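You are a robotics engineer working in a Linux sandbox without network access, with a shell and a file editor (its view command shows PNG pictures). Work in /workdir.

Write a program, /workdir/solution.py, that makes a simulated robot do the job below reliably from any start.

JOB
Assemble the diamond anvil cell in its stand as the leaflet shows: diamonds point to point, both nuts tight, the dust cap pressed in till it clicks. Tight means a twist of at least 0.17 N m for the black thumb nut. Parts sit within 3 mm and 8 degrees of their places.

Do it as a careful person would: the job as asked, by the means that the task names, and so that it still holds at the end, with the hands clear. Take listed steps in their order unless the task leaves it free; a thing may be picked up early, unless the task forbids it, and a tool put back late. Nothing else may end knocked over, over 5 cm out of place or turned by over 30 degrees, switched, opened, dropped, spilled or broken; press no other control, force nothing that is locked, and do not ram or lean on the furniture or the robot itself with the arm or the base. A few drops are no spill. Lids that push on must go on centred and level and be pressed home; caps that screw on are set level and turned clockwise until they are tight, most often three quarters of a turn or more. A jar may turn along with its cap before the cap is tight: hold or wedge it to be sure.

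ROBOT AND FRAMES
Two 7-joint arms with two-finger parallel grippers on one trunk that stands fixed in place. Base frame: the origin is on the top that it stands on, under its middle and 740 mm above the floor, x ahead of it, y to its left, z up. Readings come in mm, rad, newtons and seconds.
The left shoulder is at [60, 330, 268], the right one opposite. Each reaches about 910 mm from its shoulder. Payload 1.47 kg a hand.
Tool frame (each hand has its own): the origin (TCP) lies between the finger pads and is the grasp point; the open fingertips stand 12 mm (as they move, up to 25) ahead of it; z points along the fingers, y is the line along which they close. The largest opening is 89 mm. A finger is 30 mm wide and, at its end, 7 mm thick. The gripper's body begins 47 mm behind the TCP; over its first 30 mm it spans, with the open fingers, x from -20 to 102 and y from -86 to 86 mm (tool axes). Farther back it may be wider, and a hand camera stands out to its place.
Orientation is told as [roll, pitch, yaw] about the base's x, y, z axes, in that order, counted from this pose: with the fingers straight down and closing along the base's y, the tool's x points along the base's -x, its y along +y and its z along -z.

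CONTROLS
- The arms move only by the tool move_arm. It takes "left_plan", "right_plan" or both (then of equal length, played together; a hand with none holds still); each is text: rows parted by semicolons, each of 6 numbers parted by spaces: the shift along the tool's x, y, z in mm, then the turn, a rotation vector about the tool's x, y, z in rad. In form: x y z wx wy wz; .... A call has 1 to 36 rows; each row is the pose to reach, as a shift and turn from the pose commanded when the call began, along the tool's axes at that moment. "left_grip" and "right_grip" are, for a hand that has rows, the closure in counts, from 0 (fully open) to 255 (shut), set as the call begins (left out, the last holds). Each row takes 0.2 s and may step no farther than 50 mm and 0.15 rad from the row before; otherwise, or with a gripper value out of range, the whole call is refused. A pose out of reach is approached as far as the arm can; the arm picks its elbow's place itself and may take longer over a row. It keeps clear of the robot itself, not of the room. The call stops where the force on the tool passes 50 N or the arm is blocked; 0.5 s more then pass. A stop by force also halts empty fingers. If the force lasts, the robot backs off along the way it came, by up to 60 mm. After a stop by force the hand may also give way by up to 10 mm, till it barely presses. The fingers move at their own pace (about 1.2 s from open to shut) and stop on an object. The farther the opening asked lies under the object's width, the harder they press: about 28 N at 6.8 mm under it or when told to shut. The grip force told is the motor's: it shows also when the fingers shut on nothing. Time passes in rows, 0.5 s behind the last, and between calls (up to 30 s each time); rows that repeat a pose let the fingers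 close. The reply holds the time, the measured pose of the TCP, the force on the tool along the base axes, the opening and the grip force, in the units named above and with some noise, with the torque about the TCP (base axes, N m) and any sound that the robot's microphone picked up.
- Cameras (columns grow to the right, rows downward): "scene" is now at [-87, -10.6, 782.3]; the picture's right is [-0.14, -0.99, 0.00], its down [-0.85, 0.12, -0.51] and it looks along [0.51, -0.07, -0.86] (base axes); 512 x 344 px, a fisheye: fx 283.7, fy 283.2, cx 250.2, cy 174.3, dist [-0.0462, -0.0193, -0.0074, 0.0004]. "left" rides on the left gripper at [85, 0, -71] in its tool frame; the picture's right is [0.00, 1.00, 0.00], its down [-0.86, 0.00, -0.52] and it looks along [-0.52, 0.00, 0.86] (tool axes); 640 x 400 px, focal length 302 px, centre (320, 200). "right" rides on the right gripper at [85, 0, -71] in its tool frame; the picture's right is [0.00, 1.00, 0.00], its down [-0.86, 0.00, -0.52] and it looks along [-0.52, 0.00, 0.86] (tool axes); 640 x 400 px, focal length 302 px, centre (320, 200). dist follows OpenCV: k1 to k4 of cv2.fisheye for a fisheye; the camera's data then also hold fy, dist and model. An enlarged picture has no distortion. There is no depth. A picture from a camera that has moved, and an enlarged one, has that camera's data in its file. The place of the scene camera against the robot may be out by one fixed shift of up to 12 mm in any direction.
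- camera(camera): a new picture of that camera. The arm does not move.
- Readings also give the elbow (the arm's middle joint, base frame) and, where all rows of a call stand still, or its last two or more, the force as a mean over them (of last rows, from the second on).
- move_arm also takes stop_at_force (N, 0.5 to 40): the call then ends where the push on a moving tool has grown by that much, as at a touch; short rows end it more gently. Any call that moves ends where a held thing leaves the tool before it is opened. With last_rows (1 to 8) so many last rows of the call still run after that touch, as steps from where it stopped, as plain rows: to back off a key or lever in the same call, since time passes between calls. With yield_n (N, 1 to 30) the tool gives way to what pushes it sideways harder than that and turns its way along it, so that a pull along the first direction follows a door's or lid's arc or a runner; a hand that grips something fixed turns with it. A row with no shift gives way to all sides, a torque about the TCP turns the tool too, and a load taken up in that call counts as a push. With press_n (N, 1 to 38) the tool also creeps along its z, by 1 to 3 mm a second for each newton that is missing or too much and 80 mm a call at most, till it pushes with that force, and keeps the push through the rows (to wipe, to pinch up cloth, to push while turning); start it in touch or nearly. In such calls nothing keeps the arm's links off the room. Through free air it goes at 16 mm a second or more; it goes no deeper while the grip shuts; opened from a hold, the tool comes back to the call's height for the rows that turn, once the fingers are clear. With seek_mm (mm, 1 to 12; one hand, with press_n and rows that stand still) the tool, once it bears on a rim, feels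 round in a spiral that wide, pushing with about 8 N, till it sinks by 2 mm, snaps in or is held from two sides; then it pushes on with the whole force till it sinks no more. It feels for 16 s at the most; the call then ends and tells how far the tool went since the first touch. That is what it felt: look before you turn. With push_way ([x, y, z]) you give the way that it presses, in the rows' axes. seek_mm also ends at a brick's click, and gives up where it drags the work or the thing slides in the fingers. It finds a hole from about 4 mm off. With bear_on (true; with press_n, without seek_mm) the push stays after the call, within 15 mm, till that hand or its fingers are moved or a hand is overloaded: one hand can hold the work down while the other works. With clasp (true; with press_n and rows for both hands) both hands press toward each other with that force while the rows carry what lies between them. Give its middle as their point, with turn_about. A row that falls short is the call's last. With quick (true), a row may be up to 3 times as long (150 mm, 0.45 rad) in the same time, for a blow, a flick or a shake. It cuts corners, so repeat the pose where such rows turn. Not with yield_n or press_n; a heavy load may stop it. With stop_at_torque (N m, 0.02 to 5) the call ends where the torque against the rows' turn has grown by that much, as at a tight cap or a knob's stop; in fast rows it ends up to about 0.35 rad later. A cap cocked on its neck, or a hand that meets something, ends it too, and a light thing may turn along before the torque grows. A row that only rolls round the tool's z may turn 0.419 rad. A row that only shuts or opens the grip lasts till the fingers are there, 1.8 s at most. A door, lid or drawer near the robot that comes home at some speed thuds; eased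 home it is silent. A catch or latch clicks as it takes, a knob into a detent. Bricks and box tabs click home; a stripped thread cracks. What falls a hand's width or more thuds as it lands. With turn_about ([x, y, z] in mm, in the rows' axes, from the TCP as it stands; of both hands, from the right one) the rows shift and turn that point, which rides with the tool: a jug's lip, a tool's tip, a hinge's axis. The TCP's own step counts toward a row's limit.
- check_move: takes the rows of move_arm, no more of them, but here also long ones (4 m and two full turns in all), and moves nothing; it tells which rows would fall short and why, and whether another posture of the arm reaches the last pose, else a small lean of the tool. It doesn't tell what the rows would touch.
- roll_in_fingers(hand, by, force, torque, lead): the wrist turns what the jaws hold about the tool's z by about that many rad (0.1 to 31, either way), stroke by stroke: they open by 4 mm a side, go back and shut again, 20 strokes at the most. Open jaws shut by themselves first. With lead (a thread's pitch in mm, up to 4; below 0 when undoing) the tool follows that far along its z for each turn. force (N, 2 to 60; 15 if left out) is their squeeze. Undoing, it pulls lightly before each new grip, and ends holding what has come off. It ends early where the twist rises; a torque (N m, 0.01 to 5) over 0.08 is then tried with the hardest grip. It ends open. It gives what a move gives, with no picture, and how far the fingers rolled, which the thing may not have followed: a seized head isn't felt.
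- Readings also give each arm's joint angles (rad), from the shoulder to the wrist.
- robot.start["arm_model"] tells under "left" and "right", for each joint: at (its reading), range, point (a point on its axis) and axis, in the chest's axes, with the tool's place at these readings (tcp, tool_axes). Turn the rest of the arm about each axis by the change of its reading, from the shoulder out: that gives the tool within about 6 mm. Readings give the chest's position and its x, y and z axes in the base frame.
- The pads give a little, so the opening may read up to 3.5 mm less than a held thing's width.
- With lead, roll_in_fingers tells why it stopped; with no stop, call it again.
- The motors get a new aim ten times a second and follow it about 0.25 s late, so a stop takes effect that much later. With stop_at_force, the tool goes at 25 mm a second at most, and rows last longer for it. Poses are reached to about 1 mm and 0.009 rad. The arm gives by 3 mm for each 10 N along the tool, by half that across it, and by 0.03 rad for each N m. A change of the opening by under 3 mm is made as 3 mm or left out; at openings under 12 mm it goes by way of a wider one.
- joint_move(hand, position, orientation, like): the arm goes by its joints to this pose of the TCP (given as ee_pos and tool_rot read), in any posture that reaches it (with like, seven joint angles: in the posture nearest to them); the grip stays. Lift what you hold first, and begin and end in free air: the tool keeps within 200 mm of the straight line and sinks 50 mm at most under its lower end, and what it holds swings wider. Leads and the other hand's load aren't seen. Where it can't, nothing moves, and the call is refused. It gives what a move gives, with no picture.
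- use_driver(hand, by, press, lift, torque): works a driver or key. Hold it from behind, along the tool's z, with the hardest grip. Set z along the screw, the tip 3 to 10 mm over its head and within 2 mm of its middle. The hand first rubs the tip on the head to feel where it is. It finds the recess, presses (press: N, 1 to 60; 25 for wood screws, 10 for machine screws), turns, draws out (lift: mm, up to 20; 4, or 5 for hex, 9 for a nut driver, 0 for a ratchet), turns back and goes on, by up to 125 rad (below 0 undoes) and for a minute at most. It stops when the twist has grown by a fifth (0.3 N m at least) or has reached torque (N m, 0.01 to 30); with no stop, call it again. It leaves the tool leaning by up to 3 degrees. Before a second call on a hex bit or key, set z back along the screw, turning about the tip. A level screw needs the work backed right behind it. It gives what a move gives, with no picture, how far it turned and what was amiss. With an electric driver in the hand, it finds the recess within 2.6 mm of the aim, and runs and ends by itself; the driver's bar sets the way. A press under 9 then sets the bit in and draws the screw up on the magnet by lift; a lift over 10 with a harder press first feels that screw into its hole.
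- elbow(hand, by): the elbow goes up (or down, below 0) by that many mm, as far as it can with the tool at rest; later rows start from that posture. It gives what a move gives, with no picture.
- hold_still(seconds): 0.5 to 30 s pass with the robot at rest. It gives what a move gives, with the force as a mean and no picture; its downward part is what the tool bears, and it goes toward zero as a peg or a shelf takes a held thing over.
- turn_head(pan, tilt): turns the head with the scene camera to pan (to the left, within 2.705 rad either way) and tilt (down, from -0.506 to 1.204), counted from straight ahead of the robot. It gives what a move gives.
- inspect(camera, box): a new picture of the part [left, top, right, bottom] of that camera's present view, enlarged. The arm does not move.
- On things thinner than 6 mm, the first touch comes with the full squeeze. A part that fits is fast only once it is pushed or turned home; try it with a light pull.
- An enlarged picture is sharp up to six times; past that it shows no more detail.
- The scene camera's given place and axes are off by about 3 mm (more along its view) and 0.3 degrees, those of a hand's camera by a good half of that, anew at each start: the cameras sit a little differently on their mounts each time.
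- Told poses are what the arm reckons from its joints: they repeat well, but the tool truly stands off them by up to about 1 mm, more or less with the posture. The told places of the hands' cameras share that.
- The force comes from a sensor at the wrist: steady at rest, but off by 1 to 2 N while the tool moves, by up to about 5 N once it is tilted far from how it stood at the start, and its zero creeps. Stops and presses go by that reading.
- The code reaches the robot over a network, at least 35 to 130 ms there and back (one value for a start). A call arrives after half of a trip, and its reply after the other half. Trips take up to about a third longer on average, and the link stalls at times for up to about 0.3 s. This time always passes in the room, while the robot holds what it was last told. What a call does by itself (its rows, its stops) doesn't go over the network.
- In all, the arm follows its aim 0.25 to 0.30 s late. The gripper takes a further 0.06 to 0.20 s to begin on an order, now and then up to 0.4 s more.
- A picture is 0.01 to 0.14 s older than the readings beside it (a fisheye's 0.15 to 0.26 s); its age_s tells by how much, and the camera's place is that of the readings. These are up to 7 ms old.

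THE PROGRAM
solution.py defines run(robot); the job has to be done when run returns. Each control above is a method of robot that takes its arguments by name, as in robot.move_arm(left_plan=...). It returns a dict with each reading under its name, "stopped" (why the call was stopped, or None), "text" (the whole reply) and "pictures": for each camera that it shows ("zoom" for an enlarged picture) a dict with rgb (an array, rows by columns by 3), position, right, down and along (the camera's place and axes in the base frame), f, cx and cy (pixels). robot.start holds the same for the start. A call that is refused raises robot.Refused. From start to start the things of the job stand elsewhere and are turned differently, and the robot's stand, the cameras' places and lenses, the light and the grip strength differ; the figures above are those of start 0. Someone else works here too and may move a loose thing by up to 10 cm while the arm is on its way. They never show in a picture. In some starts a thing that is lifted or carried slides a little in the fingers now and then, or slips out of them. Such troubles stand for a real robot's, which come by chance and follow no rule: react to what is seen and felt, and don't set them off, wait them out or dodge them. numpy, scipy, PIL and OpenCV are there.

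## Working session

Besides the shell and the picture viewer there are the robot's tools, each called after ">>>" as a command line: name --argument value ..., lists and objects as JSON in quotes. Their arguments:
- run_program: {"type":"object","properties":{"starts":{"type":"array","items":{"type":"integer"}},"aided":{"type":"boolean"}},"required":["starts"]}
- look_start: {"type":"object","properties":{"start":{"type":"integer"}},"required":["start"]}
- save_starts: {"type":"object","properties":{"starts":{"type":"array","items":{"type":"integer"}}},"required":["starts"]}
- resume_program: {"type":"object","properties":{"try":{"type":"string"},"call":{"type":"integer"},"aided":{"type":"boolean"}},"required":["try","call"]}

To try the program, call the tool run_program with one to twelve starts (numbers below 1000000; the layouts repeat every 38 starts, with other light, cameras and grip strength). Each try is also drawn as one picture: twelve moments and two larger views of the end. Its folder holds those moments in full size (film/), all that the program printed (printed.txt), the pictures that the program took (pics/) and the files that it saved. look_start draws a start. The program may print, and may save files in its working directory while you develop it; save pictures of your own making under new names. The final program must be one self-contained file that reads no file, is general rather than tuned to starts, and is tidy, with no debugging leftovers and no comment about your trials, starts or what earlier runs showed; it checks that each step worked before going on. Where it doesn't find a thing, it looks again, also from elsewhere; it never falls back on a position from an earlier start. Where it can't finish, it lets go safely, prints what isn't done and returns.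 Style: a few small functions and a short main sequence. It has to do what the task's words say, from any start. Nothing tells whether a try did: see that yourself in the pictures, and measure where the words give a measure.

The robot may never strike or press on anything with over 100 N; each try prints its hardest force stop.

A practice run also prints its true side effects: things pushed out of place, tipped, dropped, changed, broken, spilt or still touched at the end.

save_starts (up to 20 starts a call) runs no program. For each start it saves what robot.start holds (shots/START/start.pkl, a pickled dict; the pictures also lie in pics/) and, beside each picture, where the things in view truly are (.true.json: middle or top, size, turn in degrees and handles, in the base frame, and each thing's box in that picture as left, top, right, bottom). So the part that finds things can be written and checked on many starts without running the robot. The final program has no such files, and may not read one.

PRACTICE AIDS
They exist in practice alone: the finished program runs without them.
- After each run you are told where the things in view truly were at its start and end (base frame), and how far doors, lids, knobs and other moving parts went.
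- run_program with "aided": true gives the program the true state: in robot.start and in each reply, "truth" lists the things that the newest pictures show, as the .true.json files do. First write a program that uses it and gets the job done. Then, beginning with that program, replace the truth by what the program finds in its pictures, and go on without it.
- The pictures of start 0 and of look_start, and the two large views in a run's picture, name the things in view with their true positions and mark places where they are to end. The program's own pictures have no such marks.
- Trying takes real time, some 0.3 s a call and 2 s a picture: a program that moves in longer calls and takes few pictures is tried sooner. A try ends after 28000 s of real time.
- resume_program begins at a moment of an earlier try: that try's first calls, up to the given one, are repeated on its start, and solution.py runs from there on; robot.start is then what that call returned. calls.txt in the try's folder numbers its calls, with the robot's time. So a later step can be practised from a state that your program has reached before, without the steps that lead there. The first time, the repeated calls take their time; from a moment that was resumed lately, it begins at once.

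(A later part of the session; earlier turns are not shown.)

```bash
cd /workdir && ls -la . src && wc -l src/* && cat mk.sh
```

```text
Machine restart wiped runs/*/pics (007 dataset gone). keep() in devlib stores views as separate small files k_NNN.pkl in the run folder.
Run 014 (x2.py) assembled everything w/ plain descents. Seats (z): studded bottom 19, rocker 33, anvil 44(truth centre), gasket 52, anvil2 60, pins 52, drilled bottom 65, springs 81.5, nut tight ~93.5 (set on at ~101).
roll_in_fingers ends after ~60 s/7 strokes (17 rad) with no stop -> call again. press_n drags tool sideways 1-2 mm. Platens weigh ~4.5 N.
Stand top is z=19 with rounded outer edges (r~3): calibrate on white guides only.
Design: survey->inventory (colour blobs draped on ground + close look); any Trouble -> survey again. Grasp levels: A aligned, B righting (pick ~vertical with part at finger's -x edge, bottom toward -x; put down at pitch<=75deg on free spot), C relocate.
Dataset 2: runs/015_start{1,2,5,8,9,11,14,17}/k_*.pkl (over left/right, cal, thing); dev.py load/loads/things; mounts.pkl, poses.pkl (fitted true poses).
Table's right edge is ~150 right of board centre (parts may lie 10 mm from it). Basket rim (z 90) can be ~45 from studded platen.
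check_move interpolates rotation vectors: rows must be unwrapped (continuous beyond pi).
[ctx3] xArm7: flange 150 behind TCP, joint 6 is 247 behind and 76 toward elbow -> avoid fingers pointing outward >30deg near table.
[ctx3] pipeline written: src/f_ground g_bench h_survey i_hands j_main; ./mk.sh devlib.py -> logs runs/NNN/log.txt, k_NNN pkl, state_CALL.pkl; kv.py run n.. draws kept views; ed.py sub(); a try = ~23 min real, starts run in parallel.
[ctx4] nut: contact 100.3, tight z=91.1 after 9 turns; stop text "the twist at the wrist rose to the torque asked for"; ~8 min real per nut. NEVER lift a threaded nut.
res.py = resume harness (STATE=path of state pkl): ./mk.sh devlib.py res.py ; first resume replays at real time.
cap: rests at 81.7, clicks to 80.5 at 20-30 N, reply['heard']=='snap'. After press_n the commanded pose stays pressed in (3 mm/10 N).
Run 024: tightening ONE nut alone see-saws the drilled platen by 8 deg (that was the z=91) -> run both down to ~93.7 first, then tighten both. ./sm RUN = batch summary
.:
total 380
drwxr-xr-x  9 agent agent  4096 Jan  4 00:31 .
drwxr-xr-x 22 root  root   4096 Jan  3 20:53 ..
drwxr-xr-x  2 agent agent  4096 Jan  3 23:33 __pycache__
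-rwxr-xr-x  1 agent agent   259 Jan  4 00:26 cx
-rw-r--r--  1 agent agent   346 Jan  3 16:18 data.py
-rw-r--r--  1 agent agent  3565 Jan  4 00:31 dev.py
-rw-r--r--  1 agent agent  5766 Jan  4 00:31 devlib.py
-rw-r--r--  1 agent agent 34892 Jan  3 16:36 dims.pkl
-rw-r--r--  1 agent agent  5422 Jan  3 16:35 dims.py
-rw-r--r--  1 agent agent   203 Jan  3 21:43 ed.py
-rw-r--r--  1 agent agent  6795 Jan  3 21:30 fix.pkl
-rw-r--r--  1 agent agent  3391 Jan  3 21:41 fix0.pkl
-rw-r--r--  1 agent agent  3392 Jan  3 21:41 fix1.pkl
-rw-r--r--  1 agent agent   530 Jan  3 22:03 kv.py
-rwxr-xr-x  1 agent agent   420 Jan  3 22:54 lg
-rw-r--r--  1 agent agent  2924 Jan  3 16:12 lib0.py
-rwxr-xr-x  1 agent agent   165 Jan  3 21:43 mk.sh
-rw-r--r--  1 agent agent   621 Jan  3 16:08 mont.py
-rw-r--r--  1 agent agent  5640 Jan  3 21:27 mounts.pkl
drwxr-xr-x  2 agent agent  4096 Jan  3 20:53 pics
-rw-r--r--  1 agent agent 18005 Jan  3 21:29 poses.pkl
-rw-r--r--  1 agent agent   706 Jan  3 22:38 res.py
-rw-r--r--  1 agent agent   727 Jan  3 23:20 res2.py
drwxr-xr-x 51 agent agent  4096 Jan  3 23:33 runs
drwxr-xr-x 22 agent agent  4096 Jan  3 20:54 shots
-rwxr-xr-x  1 agent agent   287 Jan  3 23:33 sm
-rw-r--r--  1 agent agent 64800 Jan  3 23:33 solution.py
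drwxr-xr-x  2 agent agent  4096 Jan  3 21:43 src
drwxr-xr-x  3 agent agent  4096 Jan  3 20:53 start0
-rw-r--r--  1 agent agent 12877 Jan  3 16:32 t1.pkl
-rw-r--r--  1 agent agent   866 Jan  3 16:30 t1.py
-rw-r--r--  1 agent agent  1648 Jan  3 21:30 t10.py
-rw-r--r--  1 agent agent  2075 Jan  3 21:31 t11.py
-rw-r--r--  1 agent agent  1280 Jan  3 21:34 t12.py
-rw-r--r--  1 agent agent   646 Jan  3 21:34 t13.py
-rw-r--r--  1 agent agent   527 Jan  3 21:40 t14.py
-rw-r--r--  1 agent agent   854 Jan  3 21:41 t15.py
-rw-r--r--  1 agent agent  1530 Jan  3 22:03 t16.py
-rw-r--r--  1 agent agent   505 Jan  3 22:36 t17.py
-rw-r--r--  1 agent agent  1062 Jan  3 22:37 t18.py
-rw-r--r--  1 agent agent   349 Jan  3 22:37 t19.py
-rw-r--r--  1 agent agent  1033 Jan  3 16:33 t2.py
-rw-r--r--  1 agent agent   697 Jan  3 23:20 t20.py
-rw-r--r--  1 agent agent  1083 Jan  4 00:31 t21.py
-rw-r--r--  1 agent agent   668 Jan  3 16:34 t3.py
-rw-r--r--  1 agent agent   132 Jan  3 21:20 t4.py
-rw-r--r--  1 agent agent   382 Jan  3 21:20 t5.py
-rw-r--r--  1 agent agent  2058 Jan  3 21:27 t6.py
-rw-r--r--  1 agent agent  3813 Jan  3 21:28 t7.py
-rw-r--r--  1 agent agent   499 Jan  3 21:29 t8.py
-rw-r--r--  1 agent agent  1133 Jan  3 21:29 t9.py
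-rw-r--r--  1 agent agent   882 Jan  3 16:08 tr.py
drwxr-xr-x  3 agent agent  4096 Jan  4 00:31 v
-rw-r--r--  1 agent agent  1843 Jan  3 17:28 x1.py
-rw-r--r--  1 agent agent  5474 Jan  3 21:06 x2.py
-rw-r--r--  1 agent agent  1679 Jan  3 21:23 x3.py
-rw-r--r--  1 agent agent  1358 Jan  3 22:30 x4.py
-rw-r--r--  1 agent agent   128 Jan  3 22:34 x5.py

src:
total 92
drwxr-xr-x 2 agent agent  4096 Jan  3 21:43 .
drwxr-xr-x 9 agent agent  4096 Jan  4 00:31 ..
-rw-r--r-- 1 agent agent  3170 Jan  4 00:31 a_head.py
-rw-r--r-- 1 agent agent  3860 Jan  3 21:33 b_solid.py
-rw-r--r-- 1 agent agent  4527 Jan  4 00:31 c_models.py
-rw-r--r-- 1 agent agent 12550 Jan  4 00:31 d_vision.py
-rw-r--r-- 1 agent agent  9487 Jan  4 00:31 e_arm.py
-rw-r--r-- 1 agent agent  3728 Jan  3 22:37 f_ground.py
-rw-r--r-- 1 agent agent  5830 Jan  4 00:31 g_bench.py
-rw-r--r-- 1 agent agent  5782 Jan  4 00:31 h_survey.py
-rw-r--r-- 1 agent agent  8834 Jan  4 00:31 i_hands.py
-rw-r--r-- 1 agent agent  4175 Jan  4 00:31 j_main.py
  118 src/a_head.py
   88 src/b_solid.py
   76 src/c_models.py
  231 src/d_vision.py
  181 src/e_arm.py
   71 src/f_ground.py
  115 src/g_bench.py
  123 src/h_survey.py
  177 src/i_hands.py
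  111 src/j_main.py
 1291 total
#!/bin/bash
# usage: mk.sh [extra files]: core sources + extras -> solution.py
cd /workdir; cat src/[a-z]_*.py "$@" > solution.py; python3 -m py_compile solution.py
```

```bash
cd /workdir && cat src/a_head.py src/b_solid.py src/c_models.py src/d_vision.py
```

```text
"""Assemble the diamond anvil cell in its loading stand, in the leaflet's order.

Every thing is found by fitting a model of its edges to pictures from the hand cameras.
Lengths are in mm, angles in rad; a pose is a 4 x 4 matrix in the base frame.
"""
import copy
from collections import namedtuple
from functools import lru_cache
from itertools import product

import cv2
import numpy as np
from scipy import ndimage
from scipy.spatial.transform import Rotation

PI = np.pi
UP = np.array([0.0, 0.0, 1.0])
SIDES, CORNERS = (1, -1), ((1, 1), (1, -1), (-1, 1), (-1, -1))
inv, norm = np.linalg.inv, np.linalg.norm


class Trouble(Exception):
    """A step did not work out as planned."""


# ---------------------------------------------------------------- geometry

def pose(at=(0, 0, 0), turn=(0, 0, 0)):
    """The pose with this origin and this rotation vector."""
    T = np.eye(4)
    T[:3, :3] = Rotation.from_rotvec(turn).as_matrix()
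    T[:3, 3] = at
    return T


def spin(angle):
    return pose(turn=(0, 0, angle))


def shifted(T, by):
    return pose(by) @ T


def moved_to(T, at):
    return shifted(T, np.asarray(at) - T[:3, 3])


def along(T, by):
    return T @ pose((0, 0, by))


def apply(T, points):
    return np.asarray(points) @ T[:3, :3].T + T[:3, 3]


def rotvec(T):
    return Rotation.from_matrix(T[:3, :3]).as_rotvec()


def unit(v):
    return v / np.maximum(np.linalg.norm(v, axis=-1, keepdims=True), 1e-9)


def wrap(angle, period=2 * PI):
    return (angle + period / 2) % period - period / 2


def heading(v):
    return np.arctan2(v[1], v[0])


def tilt(T):
    return np.arccos(np.clip(T[2, 2], -1, 1))


def apart(a, b):
    """Level distance between two points."""
    return np.hypot(a[0] - b[0], a[1] - b[1])


def between(A, B):
    """How far two poses are apart, with a turn counted as the way that it moves a point 150 mm off."""
    return norm((A - B)[:3, 3]) + 150 * norm(rotvec(inv(A) @ B))


def leaning(angle, toward):
    """The rotation that leans the z axis by an angle toward a heading."""
    return pose(turn=angle * np.array([-np.sin(toward), np.cos(toward), 0]))


def leanings(angles, spacing):
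    """Rotations that spread the z axis evenly over the cones of these angles."""
    return [leaning(a, h) for a in angles
            for h in np.linspace(0, 2 * PI, max(1, round(2 * PI * np.sin(a) / spacing)), endpoint=False)]


def grid(centre, half, cell):
    """Points on the level plane through centre; rows run along x, columns along y."""
    n = round(half / cell)
    return np.moveaxis(np.mgrid[-n:n + 1, -n:n + 1, :1][..., 0], 0, -1) * cell + centre


def disc(radius):
    return (np.hypot(*np.mgrid[-radius:radius + 1, -radius:radius + 1]) < radius + 0.5).astype(np.uint8)


def peaks(values, points, count, spacing):
    """The highest values on a grid of points, with their points, some way apart."""
    found = []
    for _ in range(count):
        at = np.unravel_index(values.argmax(), values.shape)
        found.append((values[at], points[at]))
        values = np.where(norm((points - points[at])[..., :2], axis=-1) < spacing, -np.inf, values)
    return found


FLIP = pose(turn=(0, PI, 0))


# ---------------------------------------------------------------- shapes

ALONG = (np.arange(8) + 0.5) / 8


def line(a, b, piece=12):
    """A straight edge as pieces of eight points each."""
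    n = int(np.ceil(norm(np.subtract(b, a)) / piece - 0.25)) or 1
    return np.add(a, ((np.arange(n)[:, None] + ALONG) / n)[..., None] * np.subtract(b, a))


def circle(x, y, z, r):
    n = 16 if r > 6.2 else 8
    a = (np.arange(n)[:, None] + ALONG) * 2 * PI / n
    return np.stack([x + r * np.cos(a), y + r * np.sin(a), z + 0 * a], -1)


def rectangle(x, y, z, dx, dy):
    c = [(x - dx, y - dy, z), (x + dx, y - dy, z), (x + dx, y + dy, z), (x - dx, y + dy, z)]
    return np.concatenate([line(c[i - 1], c[i]) for i in range(4)])


class Solid:
    """Turned pieces (x, y, outline of r and z), blocks (x, y, half x, half y, foot, top) and marks on them."""

    def __init__(self, turned=(), blocks=(), marks=()):
        self.turned = [(x, y, np.array(o, float)) for x, y, o in turned]
        self.blocks = list(blocks)
        edges = list(marks) + [circle(x, y, z, r) for x, y, o in self.turned for r, z in o if r > 0]
        edges += [rectangle(x, y, top, dx, dy) for x, y, dx, dy, _, top in blocks]
        self.creases = np.concatenate(edges)
        self.pieces = [np.concatenate([circle(x, y, z, r)[:, 0] for r, z in o]) for x, y, o in self.turned]
        self.pieces += [np.array([(x + s * dx, y + t * dy, z) for s, t in CORNERS for z in ends])
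                        for x, y, dx, dy, *ends in blocks]
        self.face = self.blocks[0][5] if blocks else 0
        self.sections = [self.section(o) for _, _, o in self.turned]

    @staticmethod
    def section(outline):
        """The filled outline on a grid of 0.1 mm, a little shrunk, and the height of its first row."""
        foot = outline[:, 1].min() - 0.5
        cells = np.round((outline - (0, foot)) * 10).astype(np.int32)
        grid = cv2.fillPoly(np.zeros(cells.max(0)[::-1] + 5, np.uint8), [cells], 1)
        return cv2.erode(grid, np.ones((5, 5), np.uint8)) > 0, foot

    def contains(self, p):
        hit = np.zeros(p.shape[:-1], bool)
        for (x, y, _), (grid, foot) in zip(self.turned, self.sections):
            r = np.minimum(np.hypot(p[..., 0] - x, p[..., 1] - y) * 10 + 0.5, grid.shape[1] - 1)
            hit |= grid[np.clip((p[..., 2] - foot) * 10 + 0.5, 0, len(grid) - 1).astype(int), r.astype(int)]
        for x, y, dx, dy, foot, top in self.blocks:
            hit |= (abs(p - (x, y, (foot + top) / 2)) < (dx - 0.15, dy - 0.15, (top - foot) / 2 - 0.15)).all(-1)
        return hit

    def hides(self, points, eye, depths=np.geomspace(0.4, 30, 16)):
        return self.contains(points[:, None] + depths[:, None] * unit(eye - points)[:, None]).any(1)

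    def edges(self, eye):
        """The pieces of edge that show from a point of view."""
        edges = [self.creases]
        for x, y, outline in self.turned:
            for (r, top), (r2, foot) in zip(outline, outline[1:]):
                if r == r2 and top - foot > 3:
                    half = np.arccos(min(1, r / max(apart(eye, (x, y)), 1e-6)))
                    for a in heading(eye - (x, y, 0)) + np.array([half, -half]):
                        at = (x + r * np.cos(a), y + r * np.sin(a))
                        edges.append(line((*at, foot), (*at, top), 6))
        edges = np.concatenate(edges)
        return edges[~self.hides(edges[:, [1, 6]].reshape(-1, 3), eye).reshape(-1, 2).any(1)]



class Thing:
    """A solid at a pose."""

    def __init__(self, solid, T):
        self.solid, self.pose = solid, T

    @property
    def at(self):
        return self.pose[:3, 3]

    def pieces(self, grown=0):
        return [apply(self.pose, p + grown * unit(p - p.mean(0))) for p in self.solid.pieces]

    def points(self, grown=0):
        return np.concatenate(self.pieces(grown))


def turned(*outline, marks=()):
    return Solid([(0, 0, outline)], marks=marks)


def post(x, y, r, top, foot=8):
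    return x, y, [(0, top), (r, top), (r, foot), (0, foot)]


def mirrored(*upper):
    """An outline whose lower half mirrors this upper half."""
    return [*upper, *[(r, -z) for r, z in upper[::-1]]]


STUD_X, PIN_XY = 34, 16.5
PIN_HOLES = [circle(s * PIN_XY, s * PIN_XY, 12, 4.3) for s in SIDES]
GUIDES = Solid([], [*[(s * 51, 0, 3, 16, 19, 25) for s in SIDES], *[(s * 35, t * 30, 7, 3, 19, 25) for s, t in CORNERS]],
               [*[line((s * 45.5, -16, 22.5), (s * 45.5, 16, 22.5)) for s in SIDES],
                *[line((s * 28, t * 24.5, 22.5), (s * 42, t * 24.5, 22.5)) for s, t in CORNERS]])
STAND = Solid([], [(0, 0, 69.5, 49.5, 0, 18), *GUIDES.blocks])
STUDDED = Solid([(s * STUD_X, 0, [(0, 76.3), (2, 76.3), (2.9, 75.3), (2.9, 12), (0, 12)]) for s in SIDES],
                [(0, 0, 45, 24, 0, 12)], [circle(0, 0, 12, 11.3), *PIN_HOLES])
DRILLED = Solid([], [(0, 0, 45, 24, 0, 12)],
                [circle(0, 0, 12, 4.85), *[circle(s * STUD_X, 0, 12, 3.65) for s in SIDES], *PIN_HOLES])
ROCKER = turned((0, 3), (8.35, 3), (8.35, 5.3), (9, 6), (11, 6), (11, -4.8), (9.8, -6), (0, -6))
ANVIL = turned(*mirrored((0, 7), (7, 7), (8, 6)), marks=[circle(0, 0, 7.05, 5.85)])
GASKET = turned(*mirrored((0, 0.1), (3.5, 0.1), (3.5, 1.9), (8.35, 1.9), (8.35, 5.8), (9.55, 7.1), (11.7, 7.1), (12, 6.6)))
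SPRING = turned(*mirrored((3.45, 3.5), (4.35, 4.5), (7.8, 4.5)), marks=[circle(0, 0, s * 1.5, 7.8) for s in SIDES])
NUT = turned((3.35, 6.4), (4.35, 7.5), (12.2, 7.5), (12.5, 7), (12.5, -2.2), (12.2, -2.7), (7, -2.7), (7, -7.5),
             (4.35, -7.5), (3.35, -6.4))
CAP = turned((0, 9.3), (7.5, 9.3), (9, 7.8), (9, -3.3), (4.7, -3.3), (4.7, -8.2), (3.7, -9.3), (0, -9.3))
PIN = turned(*mirrored((0, 30), (2.7, 30), (4, 28)))

PIN_HOLDERS, CAP_CUP = [(64, 72), (64, 24)], (-48, -72)
ANVIL_BOARD = Solid([*[post(x, y, 7.3, 22) for x, y in PIN_HOLDERS], post(*CAP_CUP, 9, 16), post(8, 24, 9, 12),
                     *[post(x, y, 2.5, 16) for x in (8, 64) for y in (-24, -72)]], [(0, 0, 100, 100, 0, 8)])
PLATEN_BOARD = Solid([], [(0, 0, 100, 65, 0, 8)])
BASKET = Solid([], [(0, 0, 150, 115, 0, 90)])
LEAFLET_RIM = Solid(marks=[line((0, -210, 0), (0, 210, 0)), *[line((0, s * 210, 0), (110, s * 210, 180)) for s in SIDES]])
LEAFLET = Solid([], [(x, 0, 10, 220, 0, 1.6 * x + 25) for x in range(0, 200, 20)])
CART = Solid([post(-88.7, -186.4, 13.5, 162, 0)], [(0, -330, 450, 150, 0, 115), (0, -165, 450, 17, 0, 1)])
ROBOT = Solid([*[post(60, s * 330, r, top, 0) for s in SIDES for r, top in ((64, 12), (46, 330))], post(0, 0, 55, 700, 0)])

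# width: between the fingers; band: the stretch of its axis that they can grip; bite: how much of that is free at its seat;
# run: how far it slides to its seat; steady: the tilt from which it drops back upright;
# score: the least that its edges score in a picture; colours: see View.tints.
Kind = namedtuple("Kind", "name width band bite run steady score colours")
GOLD, STEEL = (0.17, -0.45, 0.3), (0.02, 0.06, -0.7)
KINDS = {
    STUDDED: Kind("studded platen", 48, (0, 12), 7, 6, 0.15, 70, []),
    DRILLED: Kind("drilled platen", 48, (0, 12), 9, 31, 0.15, 70, []),
    ROCKER: Kind("brass rocker", 22, (-4.8, 6), 6, 4, 0.6, 40, [(0.27, -0.74, -0.2)]),
    ANVIL: Kind("diamond anvil", 16, (-6, 6), 6, 5, 0.5, 26, [STEEL, GOLD]),
    GASKET: Kind("copper gasket", 24, (-6.6, 6.6), 9, 7, 0.6, 45, [(0.65, -0.57, -0.45)]),
    PIN: Kind("guide pin", 8, (-28, 28), 10, 9, 0, 15, []),
    SPRING: Kind("spring stack", 15.6, (-4.5, 4.5), 6.5, 19, 0.6, 26, [(-0.17, 0.36, -0.9)]),
    NUT: Kind("thumb nut", 25, (-2.2, 7), 8, 9, 0.4, 40, [(0.04, 0.06, -1.15)]),
    CAP: Kind("dust cap", 18, (-3.3, 7.8), 7, 6, 0.18, 22, [(1.0, -0.08, -0.2)]),
}
PLATENS, EITHER_WAY_UP = (STUDDED, DRILLED), (GASKET, SPRING, PIN)
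PROUD = {NUT: 7, CAP: 1.4}  # how far over its seat a part stands before it is screwed or pressed home

# The leaflet's steps: each part and its seat in the stand's frame.
STEPS = [
    Thing(STUDDED, pose((0, 0, 19))),
    Thing(ROCKER, pose((0, 0, 33))),
    Thing(ANVIL, pose((0, 0, 43))),
    Thing(GASKET, pose((0, 0, 52))),
    Thing(ANVIL, pose((0, 0, 61)) @ FLIP),
    *[Thing(PIN, pose((s * PIN_XY, s * PIN_XY, 52))) for s in SIDES],
    Thing(DRILLED, pose((0, 0, 65))),
    *[Thing(SPRING, pose((s * STUD_X, 0, 81.5))) for s in SIDES],
    *[Thing(NUT, pose((s * STUD_X, 0, 93.5))) for s in SIDES],
    Thing(CAP, pose((0, 0, 80.5))),
]

# ---------------------------------------------------------------- seeing

class View:
    """A picture from an arm's camera, with the things that stand in its way."""

    def __init__(self, picture, arm):
        self.rgb, self.arm = picture["rgb"].astype(np.float32), arm
        self.f, self.middle = picture["f"], np.array([picture["cx"], picture["cy"]]) - 0.5
        self.told = pose(picture["position"])
        self.told[:3, :3] = Rotation.from_matrix(np.transpose([picture[k] for k in ("right", "down", "along")])).as_matrix()
        self.blockers = []
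        self.clear = np.pad(np.ones(np.subtract(self.rgb.shape[:2], 8), np.uint8), 4)

    @property
    def camera(self):
        return self.told @ self.arm.mount

    def project(self, points):
        p = apply(inv(self.camera), points)
        return self.middle + self.f * p[..., :2] / np.maximum(p[..., 2:], 1)

    def sample(self, pixels, image=None):
        flat = pixels.reshape(len(pixels), -1, 2).astype(np.float32)
        found = cv2.remap(self.rgb if image is None else image, flat, None, cv2.INTER_LINEAR,
                          borderMode=cv2.BORDER_REPLICATE)
        return found.reshape(*pixels.shape[:-1], *found.shape[2:])

    def outline(self, points):
        """The pixels that the hull of these points takes up."""
        hull = cv2.convexHull(self.project(points).clip(-3e4, 3e4).round().astype(np.int32))
        return cv2.fillConvexPoly(np.zeros_like(self.clear), hull, 1) > 0

    def without(self, things, grown=3):
        """The same view with these things masked out."""
        view = copy.copy(self)
        for piece in [p for thing in things for p in thing.pieces(grown)]:
            view.clear = view.clear * ~self.outline(piece)
        return view

    def covers(self, points):
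        pixels = self.project(points).clip(0, np.subtract(self.clear.shape[::-1], 1)).astype(int)
        return self.clear[pixels[..., 1], pixels[..., 0]] > 0

    def shows(self, points):
        """Which of these points lie in the picture, with nothing known in front of them."""
        seen = self.covers(points)
        for thing in self.blockers:
            back = inv(thing.pose)
            seen &= ~thing.solid.hides(apply(back, points), apply(back, self.camera[:3, 3]), np.r_[1:20:2, 20:100:5])
        return seen

    def edges(self, solid, T):
        """The solid's visible pieces of edge, in its own frame."""
        edges = solid.edges(apply(inv(T), self.camera[:3, 3]))
        return edges[self.shows(apply(T, edges[:, [0, 7]].reshape(-1, 3))).reshape(-1, 2).all(1)]

    def plan(self, centre, half, cell):
        """The picture as it falls on a level grid, and which of the grid's points it covers."""
        points, blur = grid(centre, half, cell), 0.4 * cell * self.f / norm(self.camera[:3, 3] - centre)
        return self.sample(self.project(points), cv2.GaussianBlur(self.rgb, (0, 0), blur)), self.covers(points)

    def tints(self):
        """Redness, blueness and lightness of each pixel, against the table's colour."""
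        r, g, b = np.moveaxis(np.log(cv2.GaussianBlur(self.rgb, (0, 0), 0.8) / self.arm.white + 0.08), -1, 0)
        return np.stack([r - g, b - g, (r + g + b) / 3], -1)


def edge_maps(image, seen):
    """How plainly an edge runs across each of eight directions at each pixel, below 0 where there is none."""
    image = cv2.GaussianBlur(np.log(image + 15), (0, 0), 0.7)
    down, across = np.gradient(image, axis=(0, 1))
    slopes = [norm(down * np.cos(a) + across * np.sin(a), axis=-1) for a in np.arange(8) * PI / 8]
    maps = [np.maximum(slopes[k] - slopes[k - 4], 0) for k in range(8)]
    return np.array([(m / (m + 0.06) - 0.25) * seen for m in maps], np.float32)


def search(solid, views, turns, centre, reach, rises, cell):
    """For each rotation the place near centre where the solid's edges match best, best first."""
    n, middle = round(reach / cell), centre + solid.face * UP
    half = reach + 1.5 * norm(solid.creases, axis=-1).max() + 2 * max(np.abs(rises))
    maps = [edge_maps(*view.plan(middle, half, cell)) for view in views]
    size, found = maps[0].shape[1], []
    for turn in turns:
        T, total = moved_to(turn, centre), 0
        for view, m in zip(views, maps):
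            eye = view.camera[:3, 3] - middle
            points = apply(T, solid.edges(apply(inv(T), eye + middle))[:, 1::2]) - middle
            flat = (eye + (points - eye) * eye[2] / (eye[2] - points[..., 2:]))[..., :2] / cell
            steady = abs(points[..., 2]) * reach < 2 * cell * eye[2]
            run = np.gradient(flat, axis=1)[steady]
            way = np.round(np.arctan2(run[:, 0], -run[:, 1]) * 8 / PI).astype(int) % 8
            slides = np.round(np.outer(rises, -eye[:2] / eye[2]) / cell).astype(int)
            k = n + np.abs(slides).max()
            at = np.clip(np.round(flat[steady]).astype(int) + size // 2 - k, 0, size - 2 * k - 1)
            windows = np.lib.stride_tricks.sliding_window_view(m, (2 * k + 1,) * 2, (1, 2))
            score = np.tensordot(norm(run, axis=1).astype(np.float32) * cell, windows[way, at[:, 0], at[:, 1]], 1)
            total = total + np.array([score[a:a + 2 * n + 1, b:b + 2 * n + 1] for a, b in slides + k - n])
        z, x, y = np.unravel_index(total.argmax(), total.shape)
        found.append((total.max(), shifted(T, ((x - n) * cell, (y - n) * cell, rises[z]))))
    return [T for _, T in sorted(found, key=lambda f: -f[0])]


def match_edges(view, points, slack):
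    """Look across each piece of edge for the real one: its normal, how far off it lies (px) and how plain it is."""
    pixels = view.project(points)
    scale = view.f / norm(points.mean((0, 1)) - view.camera[:3, 3])
    normals = unit(np.gradient(pixels, axis=1))[..., ::-1] * (1, -1)
    steps = np.arange(-np.ceil(5 * slack * scale) - 8, np.ceil(5 * slack * scale) + 9) / 2
    colours = view.sample(pixels[:, :, None] + steps[:, None] * normals[:, :, None]).mean(1)
    width = max(1.6, 0.5 * slack * scale)
    slope = norm(ndimage.gaussian_filter1d(colours, width, axis=1, order=1, mode="nearest"), axis=-1) * (width + 2)
    contrast = slope / (ndimage.gaussian_filter1d(colours.mean(-1), 2 * width, axis=1, mode="nearest") + 15)
    plain = (contrast ** 2 / (contrast ** 2 + 0.05 ** 2))[:, 1:-1]
    left, mid, right = slope[:, :-2], slope[:, 1:-1], slope[:, 2:]
    offsets = steps[1:-1] + 0.25 * (right - left) / np.maximum(2 * mid - left - right, 1e-6)
    merit = (mid > left) & (mid >= right)
    merit = merit * plain * np.exp(-0.5 * (offsets / max(slack * scale, 0.9)) ** 2)
    best = merit.argmax(1)[:, None]
    merit, offsets = np.take_along_axis(merit, best, 1)[:, 0], np.take_along_axis(offsets, best, 1)[:, 0]
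    return normals[:, 3:5].mean(1), np.where(merit > 0, offsets, 0), merit, norm(pixels[:, 7] - pixels[:, 0], axis=1) / scale


def nudged(T, step):
    """A pose shifted by step[:3] and turned about its own origin by step[3:], along the base's axes."""
    return moved_to(pose(turn=step[3:]) @ T, T[:3, 3] + step[:3])


def edge_equations(view, solid, T, slack):
    """Weighted linear equations for a nudge of the solid and of the camera, and the edges' merits and lengths."""
    points = apply(T, view.edges(solid, T))
    if len(points) < 3:
        return np.zeros((0, 13)), np.zeros(0), np.zeros(0)
    normals, offsets, merit, lengths = match_edges(view, points, slack)
    mid = points[:, 3:5].mean(1)
    p = apply(inv(view.camera), mid)
    own = view.f / p[:, 2:] * np.c_[normals, -(normals * p[:, :2]).sum(1) / p[:, 2]]
    pull = own @ view.camera[:3, :3].T
    rows = np.c_[pull, np.cross(mid - T[:3, 3], pull), -own, -np.cross(p, own), offsets]
    return rows * (np.sqrt(merit) * p[:, 2] / view.f / max(slack, 0.1))[:, None], merit, lengths


Match = namedtuple("Match", "solid pose score share")
LOOSE, LEVEL = (5, 5, 5, 0.5, 0.5, 0.5), (20, 20, 0.005, 1e-5, 1e-5, 0.2)


def fit(solid, views, T, slack=0.8, free=LOOSE):
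    """Draw a pose onto the pictures' edges, from about slack away; free is how far it may shift and turn."""
    moved, stiff = np.zeros(6), np.diag(1 / np.square(free))
    for s in [*np.geomspace(slack, 0.15, 7), 0.12, 0.12]:
        rows, merit, lengths = map(np.concatenate, zip(*[edge_equations(v, solid, T, s) for v in views]))
        step = np.linalg.solve(rows[:, :6].T @ rows[:, :6] + stiff, rows[:, :6].T @ rows[:, 12] - stiff @ moved)
        T, moved = nudged(T, step), moved + step
    return Match(solid, T, (merit - 0.35) @ lengths, merit @ lengths / max(lengths.sum(), 1))


def best(matches):
    return max(matches, key=lambda match: match.score, default=None)


def fit_mount(arm, views, T):
    """Work out where a camera truly sits on its hand, from views all round the stand. Gives the stand's pose."""
    arm.mount = pose()
    moved, stiff = np.zeros(12), np.diag(1 / np.square([*LEVEL, 3, 3, 3, 0.005, 0.005, 0.005]))
    for slack in [*np.geomspace(3, 0.15, 14), 0.12, 0.12]:
        rows, merit, lengths = map(np.concatenate, zip(*[edge_equations(v, GUIDES, T, slack) for v in views]))
        step = np.linalg.solve(rows[:, :12].T @ rows[:, :12] + stiff, rows[:, :12].T @ rows[:, 12] - stiff @ moved)
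        T, moved = nudged(T, step[:6]), moved + step
        arm.mount = pose(moved[6:9], moved[9:])
    if merit @ lengths < 0.6 * lengths.sum():
        raise Trouble("the pictures of the stand do not agree")
    return T


def find_level(solid, views, centre, reach, swing):
    """A large thing that stands on the table within reach of centre, turned by up to swing either way."""
    coarse = search(solid, views, map(spin, np.arange(-swing, swing, 0.03)), np.array([*centre, 0.0]), reach, [0], 4)
    finer = [search(solid, views, [T @ spin(a) for a in (-0.02, 0, 0.02)], T[:3, 3], 40, [0], 2.5)[0] for T in coarse[:3]]
    return best(fit(solid, views, T, 2.5, LEVEL) for T in finer)


def unlike(tints, colours):
    """Squared distance of tints from the nearest of some colours, in units of their usual spread."""
    return np.min([(((tints - colour) / (0.1, 0.1, 0.3)) ** 2).sum(-1) for colour in colours], 0)


def blots(view, things, colours):
    """For each pixel, how surely it has one of these colours instead of that of the known thing or table there."""
    tints = view.tints()
    expected = np.zeros_like(tints)
    slabs = [p for thing in things for p in thing.pieces() if np.ptp(p[:, 0]) > 40]
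    for piece in sorted(slabs, key=lambda p: p[:, 2].max()):
        inside = view.outline(piece) & (view.clear > 0)
        if inside.any():
            expected[inside] = np.median(tints[inside], 0)
    return np.clip(np.sqrt(unlike(tints, [expected])) - np.sqrt(unlike(tints, colours)), 0, 2).astype(np.float32) / 2


def convincing(match, views):
    """Whether most of a part's edges were found, with its own colour between them."""
    colours, core = KINDS[match.solid].colours, Thing(match.solid, match.pose).points(-1.5)
    least = len(views) * KINDS[match.solid].score
    if core[:, 2].min() < -2 or match.score < least:
        return False
    if not colours or match.share > 0.66 or match.score > 1.4 * least and match.share > 0.52:
        return match.share > 0.52
    return match.share > 0.45 and np.mean(np.concatenate([unlike(v.tints()[v.outline(core)], colours) for v in views]) < 8) > 0.5


def attitudes(solid):
    """The rotations in which a loose part may be found."""
    if solid in PLATENS:
        return [spin(a) for a in np.arange(0, PI, 0.06)]
    return leanings(np.linspace(0, PI / 2, 7) if solid in EITHER_WAY_UP else np.linspace(0, PI, 13), 0.26)


def sharpen(solid, views, T, lean, reach):
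    """The best match close to a pose, leaning from it by up to so much."""
    turns = [turn @ T for turn in leanings(np.linspace(0, lean, 5), lean / 4)]
    found = search(solid, views, turns, T[:3, 3], reach, np.linspace(-reach, reach, 11), reach / 8)
    return best(fit(solid, views, T, reach / 6) for T in found[:4])


def find_part(solid, views, centre, reach):
    """The likeliest pose of a part within reach of a point."""
    if solid in (*PLATENS, PIN):
        return sharpen(solid, views, search(solid, views, attitudes(solid), centre, reach, range(-9, 10, 2), 1.5)[0], 0.32, 7)
    found = search(solid, views, attitudes(solid), centre, reach, range(-9, 10), 0.5)
    rough = best(fit(solid, views, T, 0.6) for T in found[:6])
    end_for_end = along(rough.pose, sum(KINDS[solid].band)) @ FLIP
    return best([rough, *[sharpen(solid, views, T, 0.16, 2) for T in (rough.pose, end_for_end)]])
```

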